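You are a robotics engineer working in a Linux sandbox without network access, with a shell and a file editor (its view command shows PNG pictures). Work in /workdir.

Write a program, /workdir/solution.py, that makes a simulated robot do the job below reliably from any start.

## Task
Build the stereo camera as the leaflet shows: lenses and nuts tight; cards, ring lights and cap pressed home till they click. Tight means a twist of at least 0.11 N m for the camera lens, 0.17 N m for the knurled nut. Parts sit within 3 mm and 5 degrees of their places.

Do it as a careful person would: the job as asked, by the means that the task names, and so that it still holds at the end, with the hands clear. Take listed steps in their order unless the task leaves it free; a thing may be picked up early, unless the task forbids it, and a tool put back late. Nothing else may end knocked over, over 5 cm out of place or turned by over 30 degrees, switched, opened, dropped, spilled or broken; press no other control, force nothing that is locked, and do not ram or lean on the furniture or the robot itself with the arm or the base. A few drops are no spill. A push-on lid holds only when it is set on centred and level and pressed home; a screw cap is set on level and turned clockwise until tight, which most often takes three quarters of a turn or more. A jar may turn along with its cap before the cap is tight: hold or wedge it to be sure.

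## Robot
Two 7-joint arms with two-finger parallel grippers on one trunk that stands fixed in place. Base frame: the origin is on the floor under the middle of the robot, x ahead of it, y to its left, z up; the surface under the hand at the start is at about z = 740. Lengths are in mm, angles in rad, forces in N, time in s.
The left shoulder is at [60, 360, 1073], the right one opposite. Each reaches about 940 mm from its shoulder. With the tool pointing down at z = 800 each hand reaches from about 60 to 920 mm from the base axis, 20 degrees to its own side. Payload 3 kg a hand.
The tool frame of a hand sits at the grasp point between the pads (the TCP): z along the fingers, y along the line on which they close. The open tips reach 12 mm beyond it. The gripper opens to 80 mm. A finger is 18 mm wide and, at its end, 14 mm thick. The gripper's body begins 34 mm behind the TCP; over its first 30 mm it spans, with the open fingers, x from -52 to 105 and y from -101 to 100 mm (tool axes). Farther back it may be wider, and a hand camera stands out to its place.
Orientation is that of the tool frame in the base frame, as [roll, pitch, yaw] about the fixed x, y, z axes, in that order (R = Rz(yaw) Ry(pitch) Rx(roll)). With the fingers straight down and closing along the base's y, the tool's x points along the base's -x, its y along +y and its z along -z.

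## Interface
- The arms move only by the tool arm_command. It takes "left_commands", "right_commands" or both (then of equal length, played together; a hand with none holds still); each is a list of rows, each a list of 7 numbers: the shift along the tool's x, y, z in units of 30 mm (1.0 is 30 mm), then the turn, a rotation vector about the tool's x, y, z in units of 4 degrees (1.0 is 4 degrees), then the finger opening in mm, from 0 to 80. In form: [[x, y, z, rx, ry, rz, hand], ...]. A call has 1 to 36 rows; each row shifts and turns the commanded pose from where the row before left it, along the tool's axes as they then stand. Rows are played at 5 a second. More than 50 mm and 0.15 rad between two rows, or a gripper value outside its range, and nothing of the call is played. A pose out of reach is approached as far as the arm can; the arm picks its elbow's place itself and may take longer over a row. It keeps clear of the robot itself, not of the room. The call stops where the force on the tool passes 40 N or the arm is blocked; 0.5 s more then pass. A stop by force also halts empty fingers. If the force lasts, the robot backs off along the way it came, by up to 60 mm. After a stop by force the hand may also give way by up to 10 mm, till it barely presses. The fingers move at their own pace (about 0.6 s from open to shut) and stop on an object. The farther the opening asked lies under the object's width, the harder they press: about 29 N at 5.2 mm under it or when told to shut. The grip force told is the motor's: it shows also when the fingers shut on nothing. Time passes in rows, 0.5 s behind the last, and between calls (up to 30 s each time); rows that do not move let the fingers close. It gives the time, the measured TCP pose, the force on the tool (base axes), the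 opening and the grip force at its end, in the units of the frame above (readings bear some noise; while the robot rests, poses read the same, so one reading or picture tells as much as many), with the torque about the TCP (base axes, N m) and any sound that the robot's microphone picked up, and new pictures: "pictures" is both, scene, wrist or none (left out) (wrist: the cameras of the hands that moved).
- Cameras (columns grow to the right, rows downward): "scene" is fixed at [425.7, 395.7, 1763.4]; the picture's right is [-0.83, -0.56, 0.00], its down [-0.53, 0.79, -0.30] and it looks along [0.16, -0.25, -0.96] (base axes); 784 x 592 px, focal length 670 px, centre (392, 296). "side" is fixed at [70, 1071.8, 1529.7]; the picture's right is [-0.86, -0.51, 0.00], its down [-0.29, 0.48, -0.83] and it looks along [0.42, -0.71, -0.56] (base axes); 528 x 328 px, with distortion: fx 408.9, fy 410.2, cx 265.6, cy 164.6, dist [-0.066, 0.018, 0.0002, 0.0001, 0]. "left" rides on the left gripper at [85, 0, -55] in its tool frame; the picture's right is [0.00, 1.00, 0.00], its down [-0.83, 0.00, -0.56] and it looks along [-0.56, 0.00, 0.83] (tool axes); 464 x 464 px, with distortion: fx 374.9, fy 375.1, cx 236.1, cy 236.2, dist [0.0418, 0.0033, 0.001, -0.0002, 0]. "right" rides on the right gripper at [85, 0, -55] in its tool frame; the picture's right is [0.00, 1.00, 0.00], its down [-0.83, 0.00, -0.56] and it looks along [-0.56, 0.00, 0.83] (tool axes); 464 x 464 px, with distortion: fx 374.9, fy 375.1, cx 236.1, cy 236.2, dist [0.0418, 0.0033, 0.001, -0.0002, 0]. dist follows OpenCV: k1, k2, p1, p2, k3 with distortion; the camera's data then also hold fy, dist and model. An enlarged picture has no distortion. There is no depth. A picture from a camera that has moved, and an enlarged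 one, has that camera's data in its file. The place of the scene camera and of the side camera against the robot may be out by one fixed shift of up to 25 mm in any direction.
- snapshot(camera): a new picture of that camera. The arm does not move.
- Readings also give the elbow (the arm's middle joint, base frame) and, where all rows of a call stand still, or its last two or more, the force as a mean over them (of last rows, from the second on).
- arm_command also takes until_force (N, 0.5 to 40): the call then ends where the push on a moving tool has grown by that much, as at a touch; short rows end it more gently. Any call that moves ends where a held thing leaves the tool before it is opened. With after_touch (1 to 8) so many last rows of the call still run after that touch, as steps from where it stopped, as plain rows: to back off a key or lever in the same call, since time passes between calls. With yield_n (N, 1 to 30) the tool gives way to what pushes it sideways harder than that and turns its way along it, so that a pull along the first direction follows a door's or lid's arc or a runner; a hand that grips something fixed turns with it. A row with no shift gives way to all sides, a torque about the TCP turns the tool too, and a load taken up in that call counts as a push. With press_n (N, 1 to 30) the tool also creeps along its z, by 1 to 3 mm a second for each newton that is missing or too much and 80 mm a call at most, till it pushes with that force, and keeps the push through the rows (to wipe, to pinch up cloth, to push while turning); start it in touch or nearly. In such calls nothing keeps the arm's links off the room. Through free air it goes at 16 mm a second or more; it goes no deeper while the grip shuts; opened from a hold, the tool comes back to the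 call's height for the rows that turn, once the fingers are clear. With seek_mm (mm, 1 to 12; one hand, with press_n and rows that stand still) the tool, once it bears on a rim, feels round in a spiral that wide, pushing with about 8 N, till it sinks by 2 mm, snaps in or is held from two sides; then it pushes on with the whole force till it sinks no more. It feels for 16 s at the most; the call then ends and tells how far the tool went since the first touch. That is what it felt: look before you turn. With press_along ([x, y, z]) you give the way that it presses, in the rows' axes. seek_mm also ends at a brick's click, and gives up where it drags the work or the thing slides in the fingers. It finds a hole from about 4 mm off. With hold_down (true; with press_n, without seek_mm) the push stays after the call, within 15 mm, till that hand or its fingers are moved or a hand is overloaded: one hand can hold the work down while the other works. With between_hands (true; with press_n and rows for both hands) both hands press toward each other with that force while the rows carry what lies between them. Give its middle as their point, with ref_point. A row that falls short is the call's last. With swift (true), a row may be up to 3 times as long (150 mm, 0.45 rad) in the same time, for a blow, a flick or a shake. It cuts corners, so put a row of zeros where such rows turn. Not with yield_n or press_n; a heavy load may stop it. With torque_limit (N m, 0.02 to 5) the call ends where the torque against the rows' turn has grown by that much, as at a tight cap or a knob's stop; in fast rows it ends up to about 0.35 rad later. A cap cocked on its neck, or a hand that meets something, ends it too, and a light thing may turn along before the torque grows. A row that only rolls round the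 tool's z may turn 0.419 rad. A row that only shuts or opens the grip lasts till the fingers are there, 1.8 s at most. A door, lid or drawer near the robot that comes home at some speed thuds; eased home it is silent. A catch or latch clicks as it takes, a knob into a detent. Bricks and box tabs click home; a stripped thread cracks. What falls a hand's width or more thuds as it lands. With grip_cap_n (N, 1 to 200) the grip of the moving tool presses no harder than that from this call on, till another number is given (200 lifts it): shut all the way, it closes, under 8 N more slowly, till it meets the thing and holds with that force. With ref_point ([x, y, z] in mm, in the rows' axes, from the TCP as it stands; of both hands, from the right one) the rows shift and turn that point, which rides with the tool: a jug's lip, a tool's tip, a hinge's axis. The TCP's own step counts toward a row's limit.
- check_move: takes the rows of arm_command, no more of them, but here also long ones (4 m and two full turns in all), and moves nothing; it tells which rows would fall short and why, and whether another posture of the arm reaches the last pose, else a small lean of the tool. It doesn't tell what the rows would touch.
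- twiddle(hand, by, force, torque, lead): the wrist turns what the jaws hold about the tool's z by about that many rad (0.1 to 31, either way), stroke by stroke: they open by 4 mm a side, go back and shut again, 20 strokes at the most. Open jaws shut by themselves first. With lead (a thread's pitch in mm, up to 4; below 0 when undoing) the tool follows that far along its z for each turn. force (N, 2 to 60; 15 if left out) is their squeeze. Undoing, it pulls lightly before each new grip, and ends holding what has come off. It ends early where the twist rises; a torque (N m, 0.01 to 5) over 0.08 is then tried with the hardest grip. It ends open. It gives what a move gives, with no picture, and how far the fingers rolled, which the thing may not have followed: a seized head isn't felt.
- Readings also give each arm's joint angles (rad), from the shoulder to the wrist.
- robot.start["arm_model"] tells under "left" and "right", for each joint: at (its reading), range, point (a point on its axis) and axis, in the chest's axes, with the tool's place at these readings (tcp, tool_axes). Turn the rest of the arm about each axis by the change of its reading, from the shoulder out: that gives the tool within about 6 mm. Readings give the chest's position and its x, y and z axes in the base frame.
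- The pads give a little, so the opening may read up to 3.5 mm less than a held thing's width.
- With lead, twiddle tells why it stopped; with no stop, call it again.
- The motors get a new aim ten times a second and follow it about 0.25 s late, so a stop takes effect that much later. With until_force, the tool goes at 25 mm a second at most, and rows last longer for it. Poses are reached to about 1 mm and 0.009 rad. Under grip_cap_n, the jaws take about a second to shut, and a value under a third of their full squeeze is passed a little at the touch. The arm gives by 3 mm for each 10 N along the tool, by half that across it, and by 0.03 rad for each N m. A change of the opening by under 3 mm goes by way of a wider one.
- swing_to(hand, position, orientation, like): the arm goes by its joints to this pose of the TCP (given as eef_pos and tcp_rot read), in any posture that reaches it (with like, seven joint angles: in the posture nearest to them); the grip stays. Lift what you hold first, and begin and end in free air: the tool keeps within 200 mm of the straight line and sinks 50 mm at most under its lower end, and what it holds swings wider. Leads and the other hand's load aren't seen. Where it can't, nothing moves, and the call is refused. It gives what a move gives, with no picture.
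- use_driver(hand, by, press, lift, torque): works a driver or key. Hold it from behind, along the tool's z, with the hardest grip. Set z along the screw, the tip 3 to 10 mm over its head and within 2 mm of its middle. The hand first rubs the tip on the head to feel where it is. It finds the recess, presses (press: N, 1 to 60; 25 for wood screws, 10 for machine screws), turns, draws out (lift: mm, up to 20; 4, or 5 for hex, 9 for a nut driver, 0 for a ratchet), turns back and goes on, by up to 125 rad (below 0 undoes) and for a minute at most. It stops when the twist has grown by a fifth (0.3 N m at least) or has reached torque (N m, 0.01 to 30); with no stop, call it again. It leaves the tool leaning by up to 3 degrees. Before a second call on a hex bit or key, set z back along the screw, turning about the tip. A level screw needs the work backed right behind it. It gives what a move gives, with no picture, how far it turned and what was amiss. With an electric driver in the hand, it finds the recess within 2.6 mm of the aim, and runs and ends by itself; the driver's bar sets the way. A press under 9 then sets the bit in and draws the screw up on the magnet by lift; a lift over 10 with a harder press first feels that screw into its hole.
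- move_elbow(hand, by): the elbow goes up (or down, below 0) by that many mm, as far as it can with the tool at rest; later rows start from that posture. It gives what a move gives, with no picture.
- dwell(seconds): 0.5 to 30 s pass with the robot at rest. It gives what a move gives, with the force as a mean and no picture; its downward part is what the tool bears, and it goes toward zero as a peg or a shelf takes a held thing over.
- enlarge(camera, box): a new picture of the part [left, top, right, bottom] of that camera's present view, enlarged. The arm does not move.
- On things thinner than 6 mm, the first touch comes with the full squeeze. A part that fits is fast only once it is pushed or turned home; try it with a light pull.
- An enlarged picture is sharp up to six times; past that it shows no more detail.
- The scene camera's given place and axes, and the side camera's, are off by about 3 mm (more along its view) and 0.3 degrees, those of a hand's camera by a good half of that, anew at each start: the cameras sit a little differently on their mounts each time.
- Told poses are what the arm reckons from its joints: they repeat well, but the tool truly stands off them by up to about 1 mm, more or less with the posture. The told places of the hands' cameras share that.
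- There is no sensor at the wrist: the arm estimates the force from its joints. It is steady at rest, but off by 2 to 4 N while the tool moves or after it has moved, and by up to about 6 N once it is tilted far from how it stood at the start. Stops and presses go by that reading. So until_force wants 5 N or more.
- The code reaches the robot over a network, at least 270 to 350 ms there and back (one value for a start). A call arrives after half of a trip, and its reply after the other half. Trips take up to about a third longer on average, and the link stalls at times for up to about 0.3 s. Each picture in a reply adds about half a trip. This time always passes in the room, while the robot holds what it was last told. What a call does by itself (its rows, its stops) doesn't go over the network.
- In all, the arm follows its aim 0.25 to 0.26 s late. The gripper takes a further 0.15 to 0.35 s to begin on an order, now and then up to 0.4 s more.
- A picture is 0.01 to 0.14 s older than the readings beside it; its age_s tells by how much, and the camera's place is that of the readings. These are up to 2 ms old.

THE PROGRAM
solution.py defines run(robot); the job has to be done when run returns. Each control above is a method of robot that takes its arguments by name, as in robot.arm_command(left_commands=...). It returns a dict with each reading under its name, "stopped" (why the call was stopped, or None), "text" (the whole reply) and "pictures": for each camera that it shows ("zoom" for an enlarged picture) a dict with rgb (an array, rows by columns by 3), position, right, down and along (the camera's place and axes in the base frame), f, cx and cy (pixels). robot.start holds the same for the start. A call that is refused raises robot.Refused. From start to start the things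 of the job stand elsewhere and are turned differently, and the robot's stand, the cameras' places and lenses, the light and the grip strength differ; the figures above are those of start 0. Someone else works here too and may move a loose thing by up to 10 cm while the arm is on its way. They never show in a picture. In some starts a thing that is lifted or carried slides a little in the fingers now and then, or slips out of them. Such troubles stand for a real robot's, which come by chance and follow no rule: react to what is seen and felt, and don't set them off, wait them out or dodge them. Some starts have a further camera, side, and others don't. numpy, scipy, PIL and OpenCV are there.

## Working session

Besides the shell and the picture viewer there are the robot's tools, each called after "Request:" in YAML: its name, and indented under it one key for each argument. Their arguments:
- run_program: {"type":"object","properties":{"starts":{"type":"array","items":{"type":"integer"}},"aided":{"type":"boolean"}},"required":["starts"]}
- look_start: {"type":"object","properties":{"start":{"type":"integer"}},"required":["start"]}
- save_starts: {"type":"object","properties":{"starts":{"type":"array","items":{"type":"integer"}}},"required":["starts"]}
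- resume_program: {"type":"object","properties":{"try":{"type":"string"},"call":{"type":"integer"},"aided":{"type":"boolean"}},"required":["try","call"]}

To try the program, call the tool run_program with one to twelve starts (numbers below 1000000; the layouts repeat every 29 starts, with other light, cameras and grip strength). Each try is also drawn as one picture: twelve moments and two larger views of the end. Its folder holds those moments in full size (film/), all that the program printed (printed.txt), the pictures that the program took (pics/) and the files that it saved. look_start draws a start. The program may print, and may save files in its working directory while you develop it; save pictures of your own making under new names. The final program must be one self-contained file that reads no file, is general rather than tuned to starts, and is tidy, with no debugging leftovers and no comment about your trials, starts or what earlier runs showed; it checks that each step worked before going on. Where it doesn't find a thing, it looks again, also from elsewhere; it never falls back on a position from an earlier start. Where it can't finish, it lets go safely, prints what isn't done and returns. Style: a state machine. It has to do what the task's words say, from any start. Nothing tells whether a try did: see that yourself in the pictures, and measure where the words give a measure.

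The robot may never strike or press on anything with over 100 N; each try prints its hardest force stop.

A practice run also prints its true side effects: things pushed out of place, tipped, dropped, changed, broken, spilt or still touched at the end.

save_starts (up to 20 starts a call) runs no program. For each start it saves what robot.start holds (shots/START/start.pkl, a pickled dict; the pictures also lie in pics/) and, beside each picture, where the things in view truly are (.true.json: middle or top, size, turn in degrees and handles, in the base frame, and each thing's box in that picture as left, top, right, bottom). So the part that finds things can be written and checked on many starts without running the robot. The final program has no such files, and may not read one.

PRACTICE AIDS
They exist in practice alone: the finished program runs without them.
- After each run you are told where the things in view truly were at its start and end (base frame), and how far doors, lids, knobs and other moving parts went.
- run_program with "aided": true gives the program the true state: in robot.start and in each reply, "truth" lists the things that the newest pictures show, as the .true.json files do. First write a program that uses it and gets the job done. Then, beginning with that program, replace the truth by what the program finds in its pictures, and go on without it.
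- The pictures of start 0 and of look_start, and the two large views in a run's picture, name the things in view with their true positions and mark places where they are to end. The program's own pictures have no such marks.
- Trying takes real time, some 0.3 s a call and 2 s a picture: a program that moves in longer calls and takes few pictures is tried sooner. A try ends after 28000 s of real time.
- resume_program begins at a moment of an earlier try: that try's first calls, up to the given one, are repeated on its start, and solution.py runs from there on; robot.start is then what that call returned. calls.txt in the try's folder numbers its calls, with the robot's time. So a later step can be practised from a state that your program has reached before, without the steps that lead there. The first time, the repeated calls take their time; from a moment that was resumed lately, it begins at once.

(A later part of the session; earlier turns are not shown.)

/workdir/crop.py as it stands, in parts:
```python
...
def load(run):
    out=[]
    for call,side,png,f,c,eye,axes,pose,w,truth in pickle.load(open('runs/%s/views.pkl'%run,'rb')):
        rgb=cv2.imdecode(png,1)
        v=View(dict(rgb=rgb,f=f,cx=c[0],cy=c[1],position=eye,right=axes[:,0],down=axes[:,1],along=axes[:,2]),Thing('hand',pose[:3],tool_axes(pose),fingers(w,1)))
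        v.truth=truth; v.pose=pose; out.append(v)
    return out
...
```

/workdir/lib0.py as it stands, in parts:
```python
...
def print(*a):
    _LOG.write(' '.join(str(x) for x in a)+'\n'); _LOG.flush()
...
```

```bash
cd /workdir && sed -n 330,600p src/f_build.py; cat src/z_debug.py exp_hood.py
```

```text
        move, arm, is_long = self.move, self.move.arm, self.move.part.is_long
        arm.opening = min(move.width + (LOOSE if move.is_resumed else WIDE), 80)
        self.travel(arm, [*move.pick[:2], move.pick[2] + (90 if is_long else 60), move.pick[3],
                          max(move.pick[4], -26), move.pick[5]])
        view, part = self.observe(arm), move.part.copy()
        score, count = fit([view], [part], without(self.scene, move.part),
                           on_table(part, 4, 2 if is_long else 5))
        if score < 0.25 and move.part.certainty == PRESUMED:
            self.strike_off(move.part)
        if score < (0.55 if move.part.certainty == PRESUMED else 0.3) or count < 25:
            self.failed.append((arm, move.pick))
            move.part.certainty = GUESSED
        if self.stale or move.part.certainty == GUESSED:
            return self.choose
        swing = Rotation.from_matrix(part.axes @ move.part.axes.T).as_rotvec(degrees=True)[2]
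        move.pick = turned_about(move.pick, move.part.middle, swing)
        move.pick[:3] += part.middle - move.part.middle
        move.part.position, move.part.axes = part.position, part.axes
        for pose in [move.pick] + ([move.place] if abs(move.place[4]) > 28 else []):
            if not arm.reaches([at_height(pose, arm.pose[2]), pose]):
                self.failed.append((arm, pose))
                return self.choose
        return self.grasp

    def grasp(self):
        move, arm = self.move, self.move.arm
        arm.to_over(move.pick, move.part.corners()[:, 2].max() + 20 - move.pick[2])
        is_stopped = arm.to(move.pick, GUARDED).play(until_force=10) and arm.pose[2] > move.pick[2] + 2
        if not is_stopped:
            arm.grip(move.width + move.squeeze).wait().play(grip_cap_n=200)
        if is_stopped or not arm.grips(move.width):
            self.failed.append((arm, move.pick))
            move.part.certainty = GUESSED
            raise Setback(f'the fingers did not get hold of the {move.part.kind}')
        arm.load, self.fastened = in_tool(move.part, at_height(move.pick, arm.measured[2])), False
        self.loose = without(self.loose, move.part)
        self.base = None if move.part is self.base else self.base
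        if move.is_resumed:
            return self.fasten
        arm.to_height(arm.pose[2] + 14, (7, 2))
        return self.carry

    def carry(self):
        move, arm = self.move, self.move.arm
        self.travel(arm, move.place)
        self.check_hold(arm)
        if not move.is_tumble:
            view = self.observe(arm)
            self.measure_load(arm, view)
            if move.is_step and arm.load.kind != 'hood':
                self.locate_assembly(view, move.target, [arm.held])
                move.target = self.seat()
        return self.set_down

    def check_hold(self, arm):
        if not arm.grips(self.move.width):
            raise Setback(f'the {self.move.part.kind} has left the fingers')

    def set_down(self):
        """Lowers the part by touch, and feels for the opening if it lands on the rim."""
        move, arm = self.move, self.move.arm
        kind = move.part.kind
        is_slotted = move.is_step or 'card' in kind and not move.is_tumble
        seating = SEATINGS[kind] if is_slotted else Seating(0, 0, 9)
        goal = move.place.copy() if move.is_tumble else arm.pose_for(move.target, move.place)
        goal[2] += THREADS[kind].travel if move.is_step and kind in THREADS else 0
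        arm.clicked = False
        arm.to_over(goal, 70 if kind == 'hood' else seating.depth + 24)
        if is_slotted:
            arm.grip(move.width + FIRM).play()
        if not arm.to(at_height(goal, goal[2] + seating.depth + 6), GUARDED).play(until_force=9):
            arm.to(at_height(arm.pose + goal - arm.measured, arm.pose[2] - 2), CREEP)

        def is_in():
            return arm.clicked or arm.measured[2] - goal[2] < seating.entered

        for force in (6, 12):
            arm.to_height(goal[2] - 0.3 * force - 3, CREEP).play(until_force=force)
            if is_in():
                break
        if is_slotted and not is_in():
            self.feel_for_opening(arm, is_in)
        self.check_hold(arm)
        if not is_in():
            raise Setback(f'the {kind} does not go in')
        return self.fasten if move.is_step else self.put_down

    def feel_for_opening(self, arm, is_in):
        """Seeks the opening for a part that has landed on its rim."""
        kind, centre = arm.load.kind, arm.pose
        if 'card' in kind:          # rubbing on the rim would swivel it in the fingers
            for tap in TAPS:
                above = centre + slide(turn(Z, centre[3]) @ [*tap, 3], 1)
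                arm.to_height(above[2], CREEP).to(above, CREEP).wait()
                arm.to_height(centre[2] - 8, CREEP).play(until_force=7)
                if is_in():
                    break
        elif kind in THREADS:       # a harder push would drag the base
            for phase in np.linspace(0, np.pi, 30):
                arm.to(centre + 2 * np.sin(phase) * slide(turn(Z, 458 * phase) @ X, 1))
            arm.wait(3).play(press_n=3)
        else:
            arm.wait(3).play(press_n=9, seek_mm=3)

    def let_go(self, part, certainty):
        """Takes a part off the hand's account and puts it on the map."""
        self.move.arm.load, part.certainty = None, certainty
        if part.kind == 'base':
            self.base = part
        else:
            self.loose.append(part)

    def open_hand(self):
        arm = self.move.arm
        arm.grip(max(self.move.width + LOOSE, arm.opening)).wait().to_height(arm.pose[2] + 24, (8, 2))

    def put_down(self):
        move, arm = self.move, self.move.arm
        if move.is_tumble:
            self.let_go(move.target, GUESSED)
        else:
            held = arm.held
            self.let_go(standing(held.kind, *held.position[:2], held.yaw, move.target.position[2]), PRESUMED)
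        self.open_hand()
        self.cross(arm, arm.pose)
        return self.choose

    # ----- States that fasten a part in its seat -----

    def fasten(self):
        move, arm = self.move, self.move.arm
        if move.part.kind in THREADS:
            return self.start_thread
        home = arm.pose_for(move.target, arm.pose)[2]
        self.let_go(move.target, GUESSED)
        if SEATINGS[move.part.kind].clicks or move.is_resumed:
            arm.grip(move.width + FIRM).to_height(home - 8, CREEP).play(until_force=18)
        self.open_hand()
        return self.push_home if SEATINGS[move.part.kind].clicks and not arm.clicked else self.inspect

    def push_home(self):
        """Presses on a part with the fingertips, where the grip was too weak to make it click."""
        move, arm = self.move, self.move.arm
        tip = tool_axes(move.place) @ [-9 * np.sign(round(move.place[4])), 0, 12]
        touch = np.r_[[*move.target.position[:2], move.target.corners()[:, 2].max()] - tip, move.place[3:]]
        above = at_height(touch, touch[2] + 23)
        arm.to_height(above[2]).grip(move.width - 24).to(above).play()
        self.fastened = arm.to_height(touch[2] - 14, CREEP).play(until_force=30)
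        arm.to(above, (8, 2))
        return self.inspect

    def start_thread(self):
        """Turns the part under a light push, swaying a little so that it finds the thread."""
        move, arm = self.move, self.move.arm
        thread, start, centre = THREADS[move.part.kind], arm.pose, arm.held.position
        for index, angle in enumerate(np.linspace(0, thread.stroke, 7)[1:]):
            sway = slide([np.cos(2.2 * index), np.sin(2.2 * index), 0], 0.8 * (index < 5))
            arm.to(turned_about(start, centre, -angle) + sway, (5, 8))
        arm.play(press_n=4)
        self.check_hold(arm)
        move.target.position[:2] = arm.held.position[:2]
        self.let_go(move.target, GUESSED)
        move.place = GRIPS[move.part.kind][0].pose(move.target, move.place[3], thread.tilt)
        move.place[2] += thread.travel - 1
        arm.grip(move.width + LOOSE).to(screwed(move.place, thread.stroke)).play()
        return self.ratchet if thread.tilt else self.spin

    def spin(self):
        """Screws a part home with the wrist alone."""
        arm, thread = self.move.arm, THREADS[self.move.part.kind]
        for _ in range(3):
            if arm.twiddle(by=12, force=15, torque=thread.torque, lead=thread.pitch):
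                self.fastened = True
                self.open_hand()
                return self.inspect
        raise Setback(f'the {self.move.part.kind} does not get tight')

    def ratchet(self):
        """Runs a part down its thread in short strokes of a leaning hand, which clears the hood."""
        move, arm, thread = self.move, self.move.arm, THREADS[self.move.part.kind]
        turns = (move.part.position[2] - move.target.position[2] if move.is_resumed
                 else thread.travel) / thread.pitch
        for _ in range(int(360 * turns / thread.stroke / 3)):
            for _ in range(3):
                arm.grip(move.width + LOOSE).to(move.place, STROKE).grip(move.width + GENTLE)
                arm.to(screwed(move.place, thread.stroke), STROKE).wait()
            arm.play(swift=True)
            self.check_hold(arm)
        return self.tighten

    def tighten(self):
        """Goes on in firm strokes that begin slowly, till twice running one meets the full twist."""
        move, arm, thread = self.move, self.move.arm, THREADS[self.move.part.kind]
        was_tight = False
        for _ in range(20):
            arm.grip(move.width + LOOSE).to(move.place, STROKE).wait().play(swift=True)
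            arm.grip(0).wait().play(grip_cap_n=31)
            self.check_hold(arm)
            is_tight = arm.to(screwed(move.place, 21), CREEP).wait().play(torque_limit=thread.torque)
            arm.to(screwed(move.place, 36 if is_tight else thread.stroke), GUARDED).wait().play()
            if is_tight and was_tight:
                self.fastened = True
                self.open_hand()
                return self.inspect
            was_tight = is_tight
        raise Setback(f'the {move.part.kind} does not get tight')

    def inspect(self):
        """Looks whether the part sits where it should. If in doubt, it is left to be examined."""
        move, arm = self.move, self.move.arm
        self.cross(arm, [*move.place[:2], move.place[2] + (95 if move.part.kind == 'hood' else 60),
                         move.place[3], max(move.place[4], -26), 0])
        view = self.observe(arm)
        if move.part.kind != 'hood':
            self.locate_assembly(view, move.target)
        part, across = self.seat(), turn(Z, arm.pose[3])[:, 1]
        score, _ = fit([view], [part], without(self.scene, move.target), [slide(Z, 3), slide(across, 1)])
        is_seen_home = score > 0.5 and abs(part.position[2] - self.seat().position[2]) < SEATED
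        if not is_seen_home and not (SEATINGS[part.kind].clicks and arm.clicked):
            return self.choose
        self.loose.remove(move.target)
        return self.tick_off

    def tick_off(self):
        self.mounted.append(self.seat())
        self.mirages = []
        self.begin_step()
        return self.choose

    # ----- States for when something goes wrong, and for the end -----

    def recover(self):
        """Tries again with what is still held, or puts it back and looks the table over."""
        move = self.move
        for arm in self.arms:
            arm.rows = []
            arm.take_bearings()
            if arm.load and arm.grips(move.width):
                if self.setbacks > MOST_SETBACKS:
                    return self.finish
                arm.to_height(arm.pose[2] + 15, (5, 2))
                move.retries += 1
                if move.retries == 3 or arm.load.kind == 'hood':
                    self.failed.append((arm, move.place))
                    self.move, self.stale = move.undone(), True
                return self.carry
            arm.load = None
            if arm.opening < arm.reading('grip_width') + 4:
                arm.grip(arm.reading('grip_width') + LOOSE).wait()
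            arm.to_height(max(arm.pose[2], self.clear_height(arm, [arm.pose])), (15, 2)).play()
        return self.survey if self.setbacks <= MOST_SETBACKS else self.finish

    def finish(self):
        """Sets down whatever is still held, and takes both hands clear."""
        for arm in self.arms:
            if arm.load:
                arm.to_height(TABLE, GUARDED).play(until_force=8)
                self.let_go(arm.held, GUESSED)
                self.open_hand()
        for arm in self.arms:
            self.park(arm)


def run(robot):
    Builder(robot).run()


# ===== development hooks =====
import pickle, time, traceback
LOG = open('log.txt', 'w')
CALLS = [0]
TRUTH = {}
NAME = {'camera base': 'base', 'camera cube': 'cube', 'pattern projector': 'projector', 'camera hood': 'hood', 'lens filter': 'filter', 'image card': 'green card', 'power card': 'blue card', 'camera lens': 'lens', 'knurled nut': 'nut', 'ring light': 'ring light', 'projector cap': 'cap'}
VIEWS = []
def log(*a):
    LOG.write(' '.join(str(np.round(x, 2).tolist()) if isinstance(x, (np.ndarray, float, np.floating)) else str(x) for x in a) + '\n'); LOG.flush()
class Spy:
    def __init__(s, r): s.r = r; s.start = r.start; s.Refused = r.Refused; s.last = r.start
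    def __getattr__(s, name):
        def call(**k):
            out = getattr(s.r, name)(**k); CALLS[0] += 1
            if 't' in out: s.last = out
            if out.get('truth'): TRUTH['now'] = out['truth']
            if name == 'arm_command':
                h = 'left' if 'left_commands' in k else 'right'
                log('   .', CALLS[0], out['t'], h[0], len(k[h + '_commands']), {a[:5]: b for a, b in k.items() if 'comm' not in a and a not in ('swift', 'press_along')} or '', out[h + '_eef_pos'], 'F', out[h + '_wrist_force'], 'Tz', out[h + '_wrist_torque'][2], 'w', out[h + '_grip_width'], out[h + '_grip_force'], 'q', np.round(out[h + '_joint angles'], 1).tolist(),
                    [l[:150].replace('the force on the tool changed by as much as was asked', 'force') for l in out['text'].split('\n') if l and not l.startswith(('left_', 'right_', 'chest', 't:', 'left joints', 'right joints'))] or '')
            if name == 'swing_to': log('   swing', CALLS[0], out['t'], k['hand'], out[k['hand'] + '_eef_pos'], out[k['hand'] + '_joint angles'], out['stopped'])
            if name == 'twiddle': log('   . twiddle', CALLS[0], out['t'], out['fingers rolled'], out['strokes'], out['stopped'], out[k['hand'] + '_eef_pos'])
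            if name == 'check_move' and 'would fall short' in out['text']: log('   check', out['text'][:400])
            return out
        return call
def truth_near(thing):
    c = [t for t in TRUTH.get('now', []) if NAME.get(t['name']) == thing.kind]
    if not c: return ''
    t = min(c, key=lambda t: np.linalg.norm(np.array(t['centre']) - thing.middle))
    return 'truth %s yaw %s tilt %s foot %s' % (t['centre'], t['yaw'], t['tilt'], t['foot_top_z'][0])
_fit = fit
def fit(views, group, scene, ways, search=True, focus=None):
    p, a = group[0].position.copy(), group[0].axes.copy()
    r = _fit(views, group, scene, ways, search, focus)
    import sys
    who = sys._getframe(1).f_code.co_name
    if who not in ('confirm', 'calibrate', 'settle'):
        g = group[0]
        log('      fit', who, g.kind, len(group), 'score %.2f n %d' % r, 'moved', g.position - p, Rotation.from_matrix(g.axes @ a.T).as_rotvec(degrees=True), 'at', g.position, round(g.yaw, 1), truth_near(g))
    return r
_identify, _likeliest = identify, likeliest_place
def identify(guess, *a):
    sure, t = _identify(guess, *a); log('   identify', t.kind, 'sure %.2f' % sure, t.middle, 'lean', round(t.lean), 'guess', guess.middle, truth_near(t)); return sure, t
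def likeliest_place(kind, views, *a):
    merit, t = _likeliest(kind, views, *a); log('   likeliest', kind, len(views), 'merit %.2f' % merit, t.middle, truth_near(t)); return merit, t
_look = Arm.look
def look(s):
    v = _look(s); VIEWS.append((CALLS[0], s.side, v.rgb, v.focal, v.centre, v.eye.copy(), v.axes.copy(), s.measured, float(s.reading('grip_width')), TRUTH.get('now')))
    log('   look', len(VIEWS) - 1, s.measured)
    return v
Arm.look = look
def wrap_state(name):
    f = getattr(Builder, name)
    def g(s):
        log('==', name, s.robot.last['t'], len(s.mounted))
        t0 = time.process_time()
        try: r = f(s)
        except Exception as e:
            if 'no way' in str(e): s.setbacks += 4
            log('!!', name, type(e).__name__, e, '' if isinstance(e, Setback) else traceback.format_exc()); raise
        if name == 'choose' and s.move and r.__name__ in ('sight', 'approach'):
            m = s.move; log('   plan', m.arm.side, m.part.kind, 'resume' if m.is_resumed else 'step' if m.is_step else 'tumble' if m.is_tumble else 'relocate', m.width, m.pick, '->', m.place, 'cost', m.cost, 'cpu', time.process_time() - t0)
        if name == 'survey': log('   found', [(t.kind[:5] + '?!!'[t.certainty] * (t.certainty != 1), *t.position[:2].round().astype(int).tolist(), round(t.yaw)) for t in s.scene if t not in s.mounted], 'missing', s.missing)
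        if name == 'calibrate': log('   mounts', *[np.r_[a.mount[:3], np.degrees(a.mount[3:])] for a in s.arms])
        if s.stale: log('   STALE')
        return r
    g.__name__ = name
    setattr(Builder, name, g)
for n in STATES_TO_LOG: wrap_state(n)
def run(robot):
    b = Builder(Spy(robot))
    try: b.run()
    finally:
        log('end', b.robot.last['t'], len(b.mounted))
        pickle.dump([(v[0], v[1], cv2.imencode('.png', v[2])[1]) + v[3:] for v in VIEWS], open('views.pkl', 'wb'))

def run(robot):
    """development only: the hood laid on its side several times"""
    STEPS.insert(0, STEPS.pop(7))
    b = Builder(Spy(robot)); state = dict(n=0, rng=None, only=None)
    _pinches = pinches
    def some(part):
        return [p for p in _pinches(part) if not state['only'] or p.width == state['only']]
    globals()['pinches'] = some
    _choose = Builder.choose
    def choose(s):
        if state['only'] == 5 and not any(t.certainty == GUESSED for t in s.loose) and not s.stale:
            P = Planner(s.arms, s.loose, without(s.scene, *s.loose), s.tabletop, []); hood = [t for t in s.loose if t.kind == 'hood'][0]
            ground = Ground(without(s.scene, hood)); room = ground.elbow_room(s.tabletop)
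            moves = [m for t in P.turnings(hood, ground)[:4] for m in P.landing(t, hood, ground, room)]; state['only'] = None
            if moves:
                s.move = m = max(moves, key=lambda m: np.linalg.norm((m.place - m.pick)[:2])); log('R ear', m.pick, m.place); return s.approach
        return _choose(s)
    Builder.choose = choose
    def sight(s):
        state['n'] += 1; log('R standing', state['n'], s.robot.last['t'])
        if state['n'] > 3: return s.finish
        if state['rng'] is None: state['rng'] = np.random.default_rng(int(abs(b.base.position[1]) * 10))
        rng = state['rng']; hood = s.move.part; rest = without(s.scene, hood); ground = Ground(rest)
        P = Planner(s.arms, s.loose, without(s.scene, *s.loose), s.tabletop, []); room = ground.elbow_room(s.tabletop)
        for _ in range(20000):
            arm = s.arms[rng.integers(2)]; t1 = rng.choice([-40, 46, 55]); t2 = t1 - 90 * np.sign(t1)
            pick = np.r_[hood.to_room([0, 0, 93.3]), hood.yaw + 90 + 180 * rng.integers(-2, 3), t1, 0]
            pick[:2] -= (tool_axes(pick) @ [-9 * np.sign(t1), 0, 12])[:2]; pick[2] = hood.position[2] + 78.2 + (tool_axes(pick) @ [-9 * np.sign(t1), 0, 12])[2] * -1
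            if not np.isfinite(P.strain(arm, pick[None], 33, ground, 'pick')[0]): continue
            place = np.array([rng.uniform(520, 830), rng.uniform(-350, 450), 0, rng.uniform(-250, 250), t2, 0])
            place[2] = TABLE - in_room(in_tool(hood, pick), place).corners()[:, 2].min(); fallen = in_room(in_tool(hood, pick), place)
            if room[ground.cells(fallen.outline(10.))].min() > 20 and P.strain(arm, place[None], 28, ground, 'put')[0] < 14: break
        else: return s.finish
        s.move = Move(arm, 19.8, hood, pick, fallen, place, 0, is_tumble=True); log('R lay', arm.side, pick, place)
        state['only'] = (20, 5, 42)[state['n'] - 1]; s.begin_step()
        return s.approach
    Builder.sight = sight
    try: b.run()
    finally:
        log('end', b.robot.last['t'], len(b.mounted))
        pickle.dump([(v[0], v[1], cv2.imencode('.png', v[2])[1]) + v[3:] for v in VIEWS], open('views.pkl', 'wb'))
```

```bash
cd /workdir && cat src/a_shapes.py
```

```text
"""Builds the stereo camera of the leaflet.

The hand cameras find every part by its colour and then fit a model of its shape to the edges in
the picture. A planner picks hand, wrist turn and lean for each part so that the hand stays clear
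of everything else, and a state machine works through the leaflet, checking each step.
Lengths are in mm, angles in degrees and forces in N, all in the robot's base frame.
"""
from collections import Counter
from contextlib import suppress
from dataclasses import dataclass
from functools import lru_cache
from itertools import product

import cv2
import numpy as np
from scipy.spatial.transform import Rotation

# ---------------------------------------------------------------------------------------------
# Shapes
# ---------------------------------------------------------------------------------------------

TABLE = 740.0
X, Y, Z = np.eye(3)

PALETTE = {
    'table': (80, 128, 165), 'hand': (0, 0, 0), 'grey': (190, 194, 190), 'white': (225, 226, 215),
    'slate': (115, 120, 120), 'black': (32, 36, 40), 'red': (205, 38, 36), 'wine': (80, 32, 36),
    'gold': (190, 160, 65), 'yellow': (230, 192, 22), 'orange': (228, 118, 40),
    'green': (48, 150, 76), 'blue': (42, 100, 195), 'navy': (36, 52, 98),
    'purple': (112, 72, 185), 'smoke': (50, 44, 66), 'rust': (150, 68, 18),
}
COLOURS = list(PALETTE)


def unit(vector):
    return vector / np.maximum(np.linalg.norm(vector, axis=-1, keepdims=True), 1e-9)


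def turn(axis, degrees):
    return Rotation.from_rotvec(np.radians(degrees) * np.asarray(axis, float)).as_matrix()


def wrap(angle, period=360.0):
    return (angle + period / 2) % period - period / 2


@dataclass
class Solid:
    """An upright prism, round or square, that may have a hole of the same form through it."""
    colour: str
    is_round: bool
    centre: np.ndarray
    half: np.ndarray
    hole: np.ndarray

    def _span(self, origin, rays, half):
        """Where rays enter and leave the endless prism of this half size."""
        if self.is_round:
            a = (rays[:, :2] ** 2).sum(1) + 1e-12
            b = rays[:, :2] @ origin[:2]
            square = b * b - a * (origin[:2] @ origin[:2] - half[0] ** 2)
            root = np.sqrt(np.maximum(square, 0))
            return np.where(square > 0, (-b - root) / a, np.inf), (root - b) / a
        middle, width = -origin[:2] / rays[:, :2], half[:2] / np.abs(rays[:, :2])
        return (middle - width).max(1), (middle + width).min(1)

    def hit(self, origin, rays):
        """How far each ray goes before it meets the solid."""
        origin = origin - self.centre
        middle, width = -origin[2] / rays[:, 2], self.half[2] / np.abs(rays[:, 2])
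        enter, leave = self._span(origin, rays, self.half)
        enter, leave = np.maximum(enter, middle - width), np.minimum(leave, middle + width)
        if self.hole.any():
            near, far = self._span(origin, rays, self.hole)
            enter = np.where((near < enter) & (enter < far), far, enter)
        return np.where((enter < leave) & (enter > 0), enter, np.inf)

    def distance(self, points):
        """How far points are from the solid, taken as filled; below zero inside it."""
        off = np.abs(points - self.centre)
        if self.is_round:
            off = np.c_[np.hypot(off[:, 0], off[:, 1]), off[:, 2]] - self.half[1:]
        else:
            off = off - self.half
        return np.linalg.norm(np.maximum(off, 0), axis=1) + np.minimum(off.max(1), 0)

    def grown(self, pad):
        return Solid(self.colour, self.is_round, self.centre, self.half + pad, np.zeros(2))

    def corners(self):
        """Points that span the solid."""
        a = np.linspace(0, 2 * np.pi, 16, False)
        ring = np.c_[np.cos(a), np.sin(a)] if self.is_round else product((1, -1), repeat=2)
        return self.centre + self.half * [[x, y, z] for x, y in ring for z in (1, -1)]

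    def edges(self, eye, step):
        """Points and directions along all lines that can show as an edge from `eye`."""
        lines, points, tangents = [], [], []
        for half in (self.half[:2], self.hole) if self.hole.any() else (self.half[:2],):
            for z in (-self.half[2], self.half[2]):
                if self.is_round:
                    a = np.linspace(0, 2 * np.pi, max(10, int(6.3 * half[0] / step)), False)
                    points.append(np.c_[half[0] * np.cos(a), half[0] * np.sin(a), z + 0 * a])
                    tangents.append(np.c_[-np.sin(a), np.cos(a), 0 * a])
                else:
                    ring = np.array([[1, 1, 1], [-1, 1, 1], [-1, -1, 1], [1, -1, 1]]) * [*half, z]
                    lines += zip(ring, np.roll(ring, 1, axis=0))
        if self.is_round:
            dx, dy = (eye - self.centre)[:2]
            spread = np.arccos(min(1.0, self.half[0] / (np.hypot(dx, dy) + 1e-9)))
            a = np.arctan2(dy, dx) + np.array([spread, -spread])
            posts = self.half[0] * np.c_[np.cos(a), np.sin(a)]
        else:
            posts = self.half[:2] * list(product((1, -1), repeat=2))
        lines += [(np.r_[p, -self.half[2]], np.r_[p, self.half[2]]) for p in posts]
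        for start, end in lines:
            count = int(np.linalg.norm(end - start) / step)
            points.append(start + np.outer((np.arange(count) + 0.5) / max(count, 1), end - start))
            tangents.append(np.tile(unit(end - start), (count, 1)))
        return np.vstack(points) + self.centre, np.vstack(tangents)


def block(colour, length, width, low, high, x=0.0, y=0.0, hole=(0, 0)):
    return Solid(colour, False, np.array([x, y, (low + high) / 2]),
                 np.array([length, width, high - low]) / 2, np.array(hole) / 2)


def tube(colour, diameter, low, high, x=0.0, bore=0.0):
    return Solid(colour, True, np.array([x, 0, (low + high) / 2]),
                 np.array([diameter, diameter, high - low]) / 2, np.array([bore, bore]) / 2)


def card(colour):
    chips = [block('black', 10.2, 11.2, z, z + 11.2, y=y) for z in (15.3, 31.5) for y in (-8.6, 8.6)]
    return [block(colour, 10, 37.5, 10, 48), block('gold', 5.5, 27, 0, 10), *chips]


def window(x, length, bore, collar):
    """A stretch of the hood's roof with a round hole in it."""
    return [block('yellow', length, 54, 74, 78, x, hole=(bore, bore)),
            tube('yellow', collar, 74, 78, x, bore)]


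# Each shape stands on z = 0. The base's x runs along it, from the green slot to the blue one.
SHAPES = {
    'base': [block('grey', 320, 74.6, 0, 12), block('black', 31.8, 42, 12, 22, hole=(25, 35)),
             block('green', 11.4, 34.5, 12, 22, -37.5), block('blue', 11.4, 34.5, 12, 22, 37.5),
             *(block('black', 37.8, 37.8, 12, 22, x, hole=(31, 31)) for x in (-75, 75)),
             *(tube('grey', 6, 12, 24.5, x) for x in (-141, 141))],
    'holder': [block('slate', 110, 50, 0, 5),
               *(block('slate', 12.5, 34.5, 5, 15, x) for x in (-30, 30))],
    'green card': card('green'),
    'blue card': card('blue'),
    'projector': [block('gold', 23.4, 33.8, 0, 45.6), tube('black', 17.6, 45.6, 61.8),
                  tube('wine', 12, 61, 61.9)],
    'cube': [block('red', 29.6, 29.6, 0, 31), tube('grey', 28, 31, 37.6, bore=21),
             tube('red', 21, 31, 37.5, bore=20.8)],
    'lens': [tube('grey', 20, 0, 5.2), tube('black', 29.5, 5.2, 31.2),
             tube('white', 29.6, 24.8, 27.2), tube('navy', 21.6, 30, 31.3)],
    'hood': [block('yellow', 310, 41, 0, 5), block('yellow', 210, 54, 0, 74, hole=(204, 48)),
             block('black', 204, 48, 5, 70), *window(0, 90, 13, 20), tube('yellow', 20, 78, 84, 0, 13),
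             *window(-75, 60, 23.5, 42), tube('yellow', 42, 78, 84, -75, 35),
             *window(75, 60, 23.5, 42), tube('yellow', 42, 78, 84, 75, 35)],
    'nut': [tube('grey', 15.5, 0, 4), tube('grey', 24.4, 4, 16), tube('black', 6.5, -0.1, 16.1)],
    'filter': [tube('purple', 33.3, 0, 14.2, bore=26.5), tube('smoke', 26.5, 0.1, 14.1)],
    'ring light': [tube('white', 54, 0, 17.8, bore=27.4), tube('black', 27.4, 17, 17.7),
                   tube('slate', 42.4, -0.1, 1)],
    'cap': [tube('orange', 29.6, 0, 14.9), tube('rust', 23, -0.1, 1)],
}


# How well it is known where and how a thing lies.
GUESSED, PRESUMED, EXAMINED = range(3)


@dataclass(eq=False)
class Thing:
    """A set of solids somewhere in the room."""
    kind: str
    position: np.ndarray
    axes: np.ndarray
    solids: list = None
    certainty: int = PRESUMED

    def __post_init__(self):
        self.solids = self.solids or SHAPES[self.kind]
        low = np.min([s.centre - s.half for s in self.solids], axis=0)
        high = np.max([s.centre + s.half for s in self.solids], axis=0)
        self.bounds = Solid('', False, (low + high) / 2, (high - low) / 2, np.zeros(2))

    @property
    def yaw(self):
        return np.degrees(np.arctan2(self.axes[1, 0], self.axes[0, 0]))

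    @property
    def middle(self):
        return self.to_room(self.bounds.centre)

    @property
    def body(self):
        return max(self.solids, key=lambda solid: np.prod(solid.half))

    @property
    def lean(self):
        return np.degrees(np.arccos(np.clip(self.axes[2, 2], -1, 1)))

    @property
    def is_long(self):
        return self.bounds.half[0] > 100

    @property
    def is_round(self):
        return all(solid.is_round for solid in self.solids)

    @property
    def looks_round(self):
        """Whether a turn about the vertical leaves it as it is."""
        return self.is_round and abs(self.axes[2, 2]) > 0.99

    def to_room(self, points):
        return np.asarray(points, float) @ self.axes.T + self.position

    def to_own(self, points):
        return (points - self.position) @ self.axes

    def placed(self, position, axes):
        return Thing(self.kind, np.array(position, float), axes, self.solids)

    def copy(self):
        return self.placed(self.position, self.axes)

    def shift(self, twist, pivot):
        """Moves it by twist[:3] and turns it by the rotation vector twist[3:] about `pivot`."""
        rotation = Rotation.from_rotvec(twist[3:]).as_matrix()
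        self.position = pivot + rotation @ (self.position - pivot) + twist[:3]
        self.axes = rotation @ self.axes

    def outline(self, step=6.0):
        return self.to_room(np.vstack([s.edges(X * 1e3, step)[0] for s in self.solids]))

    def corners(self):
        return self.to_room(np.vstack([solid.corners() for solid in self.solids]))

    def distance(self, points):
        own = self.to_own(points)
        return np.min([solid.distance(own) for solid in self.solids], axis=0)


def standing(kind, x, y, yaw=0.0, z=TABLE):
    return Thing(kind, np.array([x, y, z], float), turn(Z, yaw))


def without(things, *some):
    return [thing for thing in things if thing not in some]


def fingers(opening, pad=0.0):
    """The two fingers in the tool frame, each grown by `pad` on all sides."""
    return [block('hand', length + 2 * pad, outer - inner + 2 * pad, low - pad, high + pad,
                  y=side * (opening + inner + outer) / 2)
            for side in (-1, 1)
            for length, inner, outer, low, high in (
                (18, 0, 14.5, -7, 12), (20, 8, 21, -13, -7), (22, 11, 26.5, -34, -13))]


HAND_BODY = [block('hand', 40, 206, -112, -34), block('hand', 24, 32, -82, -46, x=-40),
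             block('hand', 36, 28, -82, -48, x=90), block('hand', 90, 180, -190, -108)]
```

```bash
cd /workdir && export OMP_NUM_THREADS=1 && grep -n "leant" runs/026*/log.txt runs/026/*/log.txt 2>/dev/null | cut -c1-400; ls runs | tail -20; ls shots | head -30; python - <<'E'
import pickle, numpy as np
s=pickle.load(open('shots/0/start.pkl','rb'))
print(s['arm_model']['left'])
E
```

```text
runs/026_start8/log.txt:224:   . 157 297.1 l 13 {'until': 9} [711.4, -32.1, 777.8] F [-0.6, -1.1, -0.7] Tz 0.11 w 21.9 27.0 q [1.2, 1.2, -0.8, 1.7, -0.3, -0.3, -2.0] ['the left forearm leant on something, up to 24 N']
runs/026_start8/log.txt:225:   . 158 299.1 l 7 {'until': 6} [711.6, -31.1, 777.5] F [-0.1, 1.0, -0.8] Tz -0.19 w 21.9 27.4 q [1.2, 1.2, -0.8, 1.7, -0.3, -0.3, -2.0] ['the left forearm leant on something, up to 45 N', 'hardest press of base, trunk or arm so far: 45 N', 'stops so far: 1', 'stopped in row 6 (left hand): the arm was blocked (forearm on something outside); the commanded pose is now the
runs/026_start8/log.txt:230:   . 159 305.8 l 29  [726.1, 166.2, 925.1] F [2.0, 1.0, -0.3] Tz -0.13 w 21.9 27.1 q [0.2, 0.6, -0.1, 1.6, 0.9, 1.1, -2.1] ['the left forearm leant on something, up to 7 N', 'hardest press of base, trunk or arm so far: 45 N', 'stops so far: 1']
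024_start15
024_start16
024_start17
024_start18
024_start19
024_start5
024_start7
024_start8
024_start9
025_start0
025_start1
025_start2
025_start3
025_start4
025_start8
026_start0
026_start1
026_start17
026_start5
026_start8
0
1
10
11
116
12
13
14
145
15
16
17
18
19
2
29
3
35
4
5
58
6
64
7
8
87
9
{'at': [0.02775, -0.307, 0.01379, 2.47645, 0.00454, 0.97162, 0.0377], 'range': [[-2.86234, 2.86234], [-1.72788, 1.72788], [-2.86234, 2.86234], [0.10472, 3.03687], [-2.86234, 2.86234], [-0.57596, 3.12414], [-3.64774, 2.07694]], 'point': [[60.0, 360.0, 0.0], [60.0, 360.0, 0.0], [-35.4, 362.6, 301.2], [43.1, 359.3, 326.2], [406.6, 345.1, 177.9], [406.6, 345.1, 177.9], [494.5, 341.8, 70.9]], 'axis': [[0.0, 0.0, -1.0], [0.0277, 0.9996, 0.0], [0.302, -0.0084, -0.9533], [0.0408, 0.9992, 0.0042], [-0.8255, 0.0314, 0.5636], [0.0383, 0.9993, 0.0004], [-0.0004, -0.0004, 1.0]], 'slides': [False, False, False, False, False, False, False], 'tcp': [494.6, 341.8, -29.1], 'tool_axes': [[-1.0, 0.0005, -0.0004], [0.0005, 1.0, 0.0004], [0.0004, 0.0004, -1.0]]}
```

```bash
cd /workdir && export OMP_NUM_THREADS=1 && cat > fk.py <<'E'
import pickle, numpy as np
from scipy.spatial.transform import Rotation as R
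s=pickle.load(open('shots/0/start.pkl','rb'))
def fk(side,q):
    m=s['arm_model'][side]; P=np.array(m['point'],float); A=np.array(m['axis'],float); tcp=np.array(m['tcp'],float); T=np.array(m['tool_axes'],float).T
    for k in range(7):
        r=R.from_rotvec(A[k]/np.linalg.norm(A[k])*(q[k]-m['at'][k])).as_matrix()
        P[k+1:]=(P[k+1:]-P[k])@r.T+P[k]; A[k+1:]=A[k+1:]@r.T; tcp=r@(tcp-P[k])+P[k]; T=r@T
    return P+[0.2,0,1072.7], tcp+[0.2,0,1072.7], T
if __name__=='__main__':
    P,t,T=fk('left',[1.2,1.2,-0.8,1.7,-0.3,-0.3,-2.0]); print(P.round(),t.round(),T.round(2))
E
python fk.py; sed -n 215,232p runs/026_start8/log.txt | cut -c1-330; grep -n "found" runs/026_start8/log.txt | head -2 | cut -c1-700
```

```text
[[  60.  360. 1073.]
 [  60.  360. 1073.]
 [ 167.   86. 1187.]
 [ 230.   87. 1134.]
 [ 538.   69.  891.]
 [ 538.   69.  891.]
 [ 621.  -32.  846.]] [696. -48. 782.] [[ 0.61 -0.25  0.75]
 [-0.2  -0.97 -0.16]
 [ 0.77 -0.06 -0.64]]
      fit approach hood 1 score 0.72 n 153 moved [0.1, -1.41, 0.0] [-0.0, -0.0, -0.18] at [725.65, 165.49, 740.0] 172.9 truth [725.0, 167.0, 782.0] yaw 173.0 tilt 0 foot 740.0
== grasp 279.2 0
   . 152 282.9 l 6  [725.4, 165.9, 843.8] F [1.6, 2.9, 1.0] Tz -0.2 w 33.1 0.0 q [0.3, 0.8, -0.2, 1.6, 1.0, 1.1, -2.2] 
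   . 153 284.4 l 3 {'until': 10} [724.5, 165.7, 833.5] F [0.8, 1.8, 2.9] Tz -0.1 w 32.9 0.1 q [0.3, 0.8, -0.2, 1.6, 1.0, 1.0, -2.2] 
   . 154 286.0 l 2 {'grip_': 200} [724.6, 165.9, 833.5] F [1.1, 1.3, 4.2] Tz -0.17 w 21.9 27.0 q [0.3, 0.8, -0.2, 1.6, 1.0, 1.0, -2.2] 
== carry 286.0 0
   . 155 292.4 l 27  [710.2, -30.4, 859.6] F [-0.2, -0.7, -0.6] Tz -0.03 w 21.9 26.9 q [1.2, 1.0, -0.8, 1.8, -0.3, -0.2, -2.0] 
== set_down 292.4 0
   . 156 293.6 l 2  [710.4, -30.9, 837.8] F [-0.4, 0.9, -0.2] Tz -0.19 w 21.9 26.5 q [1.2, 1.0, -0.8, 1.8, -0.3, -0.2, -2.0] 
   . 157 297.1 l 13 {'until': 9} [711.4, -32.1, 777.8] F [-0.6, -1.1, -0.7] Tz 0.11 w 21.9 27.0 q [1.2, 1.2, -0.8, 1.7, -0.3, -0.3, -2.0] ['the left forearm leant on something, up to 24 N']
   . 158 299.1 l 7 {'until': 6} [711.6, -31.1, 777.5] F [-0.1, 1.0, -0.8] Tz -0.19 w 21.9 27.4 q [1.2, 1.2, -0.8, 1.7, -0.3, -0.3, -2.0] ['the left forearm leant on something, up to 45 N', 'hardest press of base, trunk or arm so far: 45 N', 'stops so far: 1', 'stopped in row 6 (left hand): the arm was blocked (forearm on somethi
!! set_down Setback the left arm was stopped in row 6 (left hand): the arm was blocked (forearm on something outside) 
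== recover 299.1 0
   STALE
== carry 299.1 0
   . 159 305.8 l 29  [726.1, 166.2, 925.1] F [2.0, 1.0, -0.3] Tz -0.13 w 21.9 27.1 q [0.2, 0.6, -0.1, 1.6, 0.9, 1.1, -2.1] ['the left forearm leant on something, up to 7 N', 'hardest press of base, trunk or arm so far: 45 N', 'stops so far: 1']
   look 51 [726.1, 166.2, 925.1, -97.19, -39.99, 0.16]
      fit best_fit hood 1 score 0.66 n 17 moved [-0.0, 0.02, 0.03] [0.01, -0.0, 0.0] at [726.25, 165.39, 831.63] 172.8 truth [725.0, 163.0, 873.0] yaw 173.0 tilt 6 foot 828.0
16:   found [('base', 612, -140, -94), ('hood', 772, 80, 78), ('green', 724, 259, 89), ('blue ', 724, 320, 91), ('ring ', 806, -278, 0), ('ring ', 504, -50, 0), ('proje', 536, 282, 40), ('cube', 623, 347, 69), ('cube', 518, 45, 52), ('filte', 508, -437, 0), ('filte', 550, -379, 0), ('cap', 698, -345, 0), ('nut', 521, 169, 0), ('nut', 735, 407, 0), ('lens', 781, -342, 0), ('lens', 743, -224, 0), ('leafl', 915, -85, -15), ('holde', 724, 289, 90)] missing []
88:   found [('base', 614, -142, -94), ('green', 724, 259, 89), ('blue ', 724, 320, 91), ('ring ', 806, -278, 0), ('ring ', 504, -50, 0), ('proje', 536, 282, 40), ('cube', 623, 347, 69), ('cube', 518, 45, 52), ('filte', 508, -437, 0), ('filte', 550, -379, 0), ('cap', 698, -345, 0), ('nut', 521, 169, 0), ('nut', 735, 407, 0), ('lens', 781, -342, 0), ('lens', 743, -224, 0), ('hood?', 877, 261, 84), ('leafl', 915, -85, -15), ('holde', 724, 289, 90)] missing []
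```

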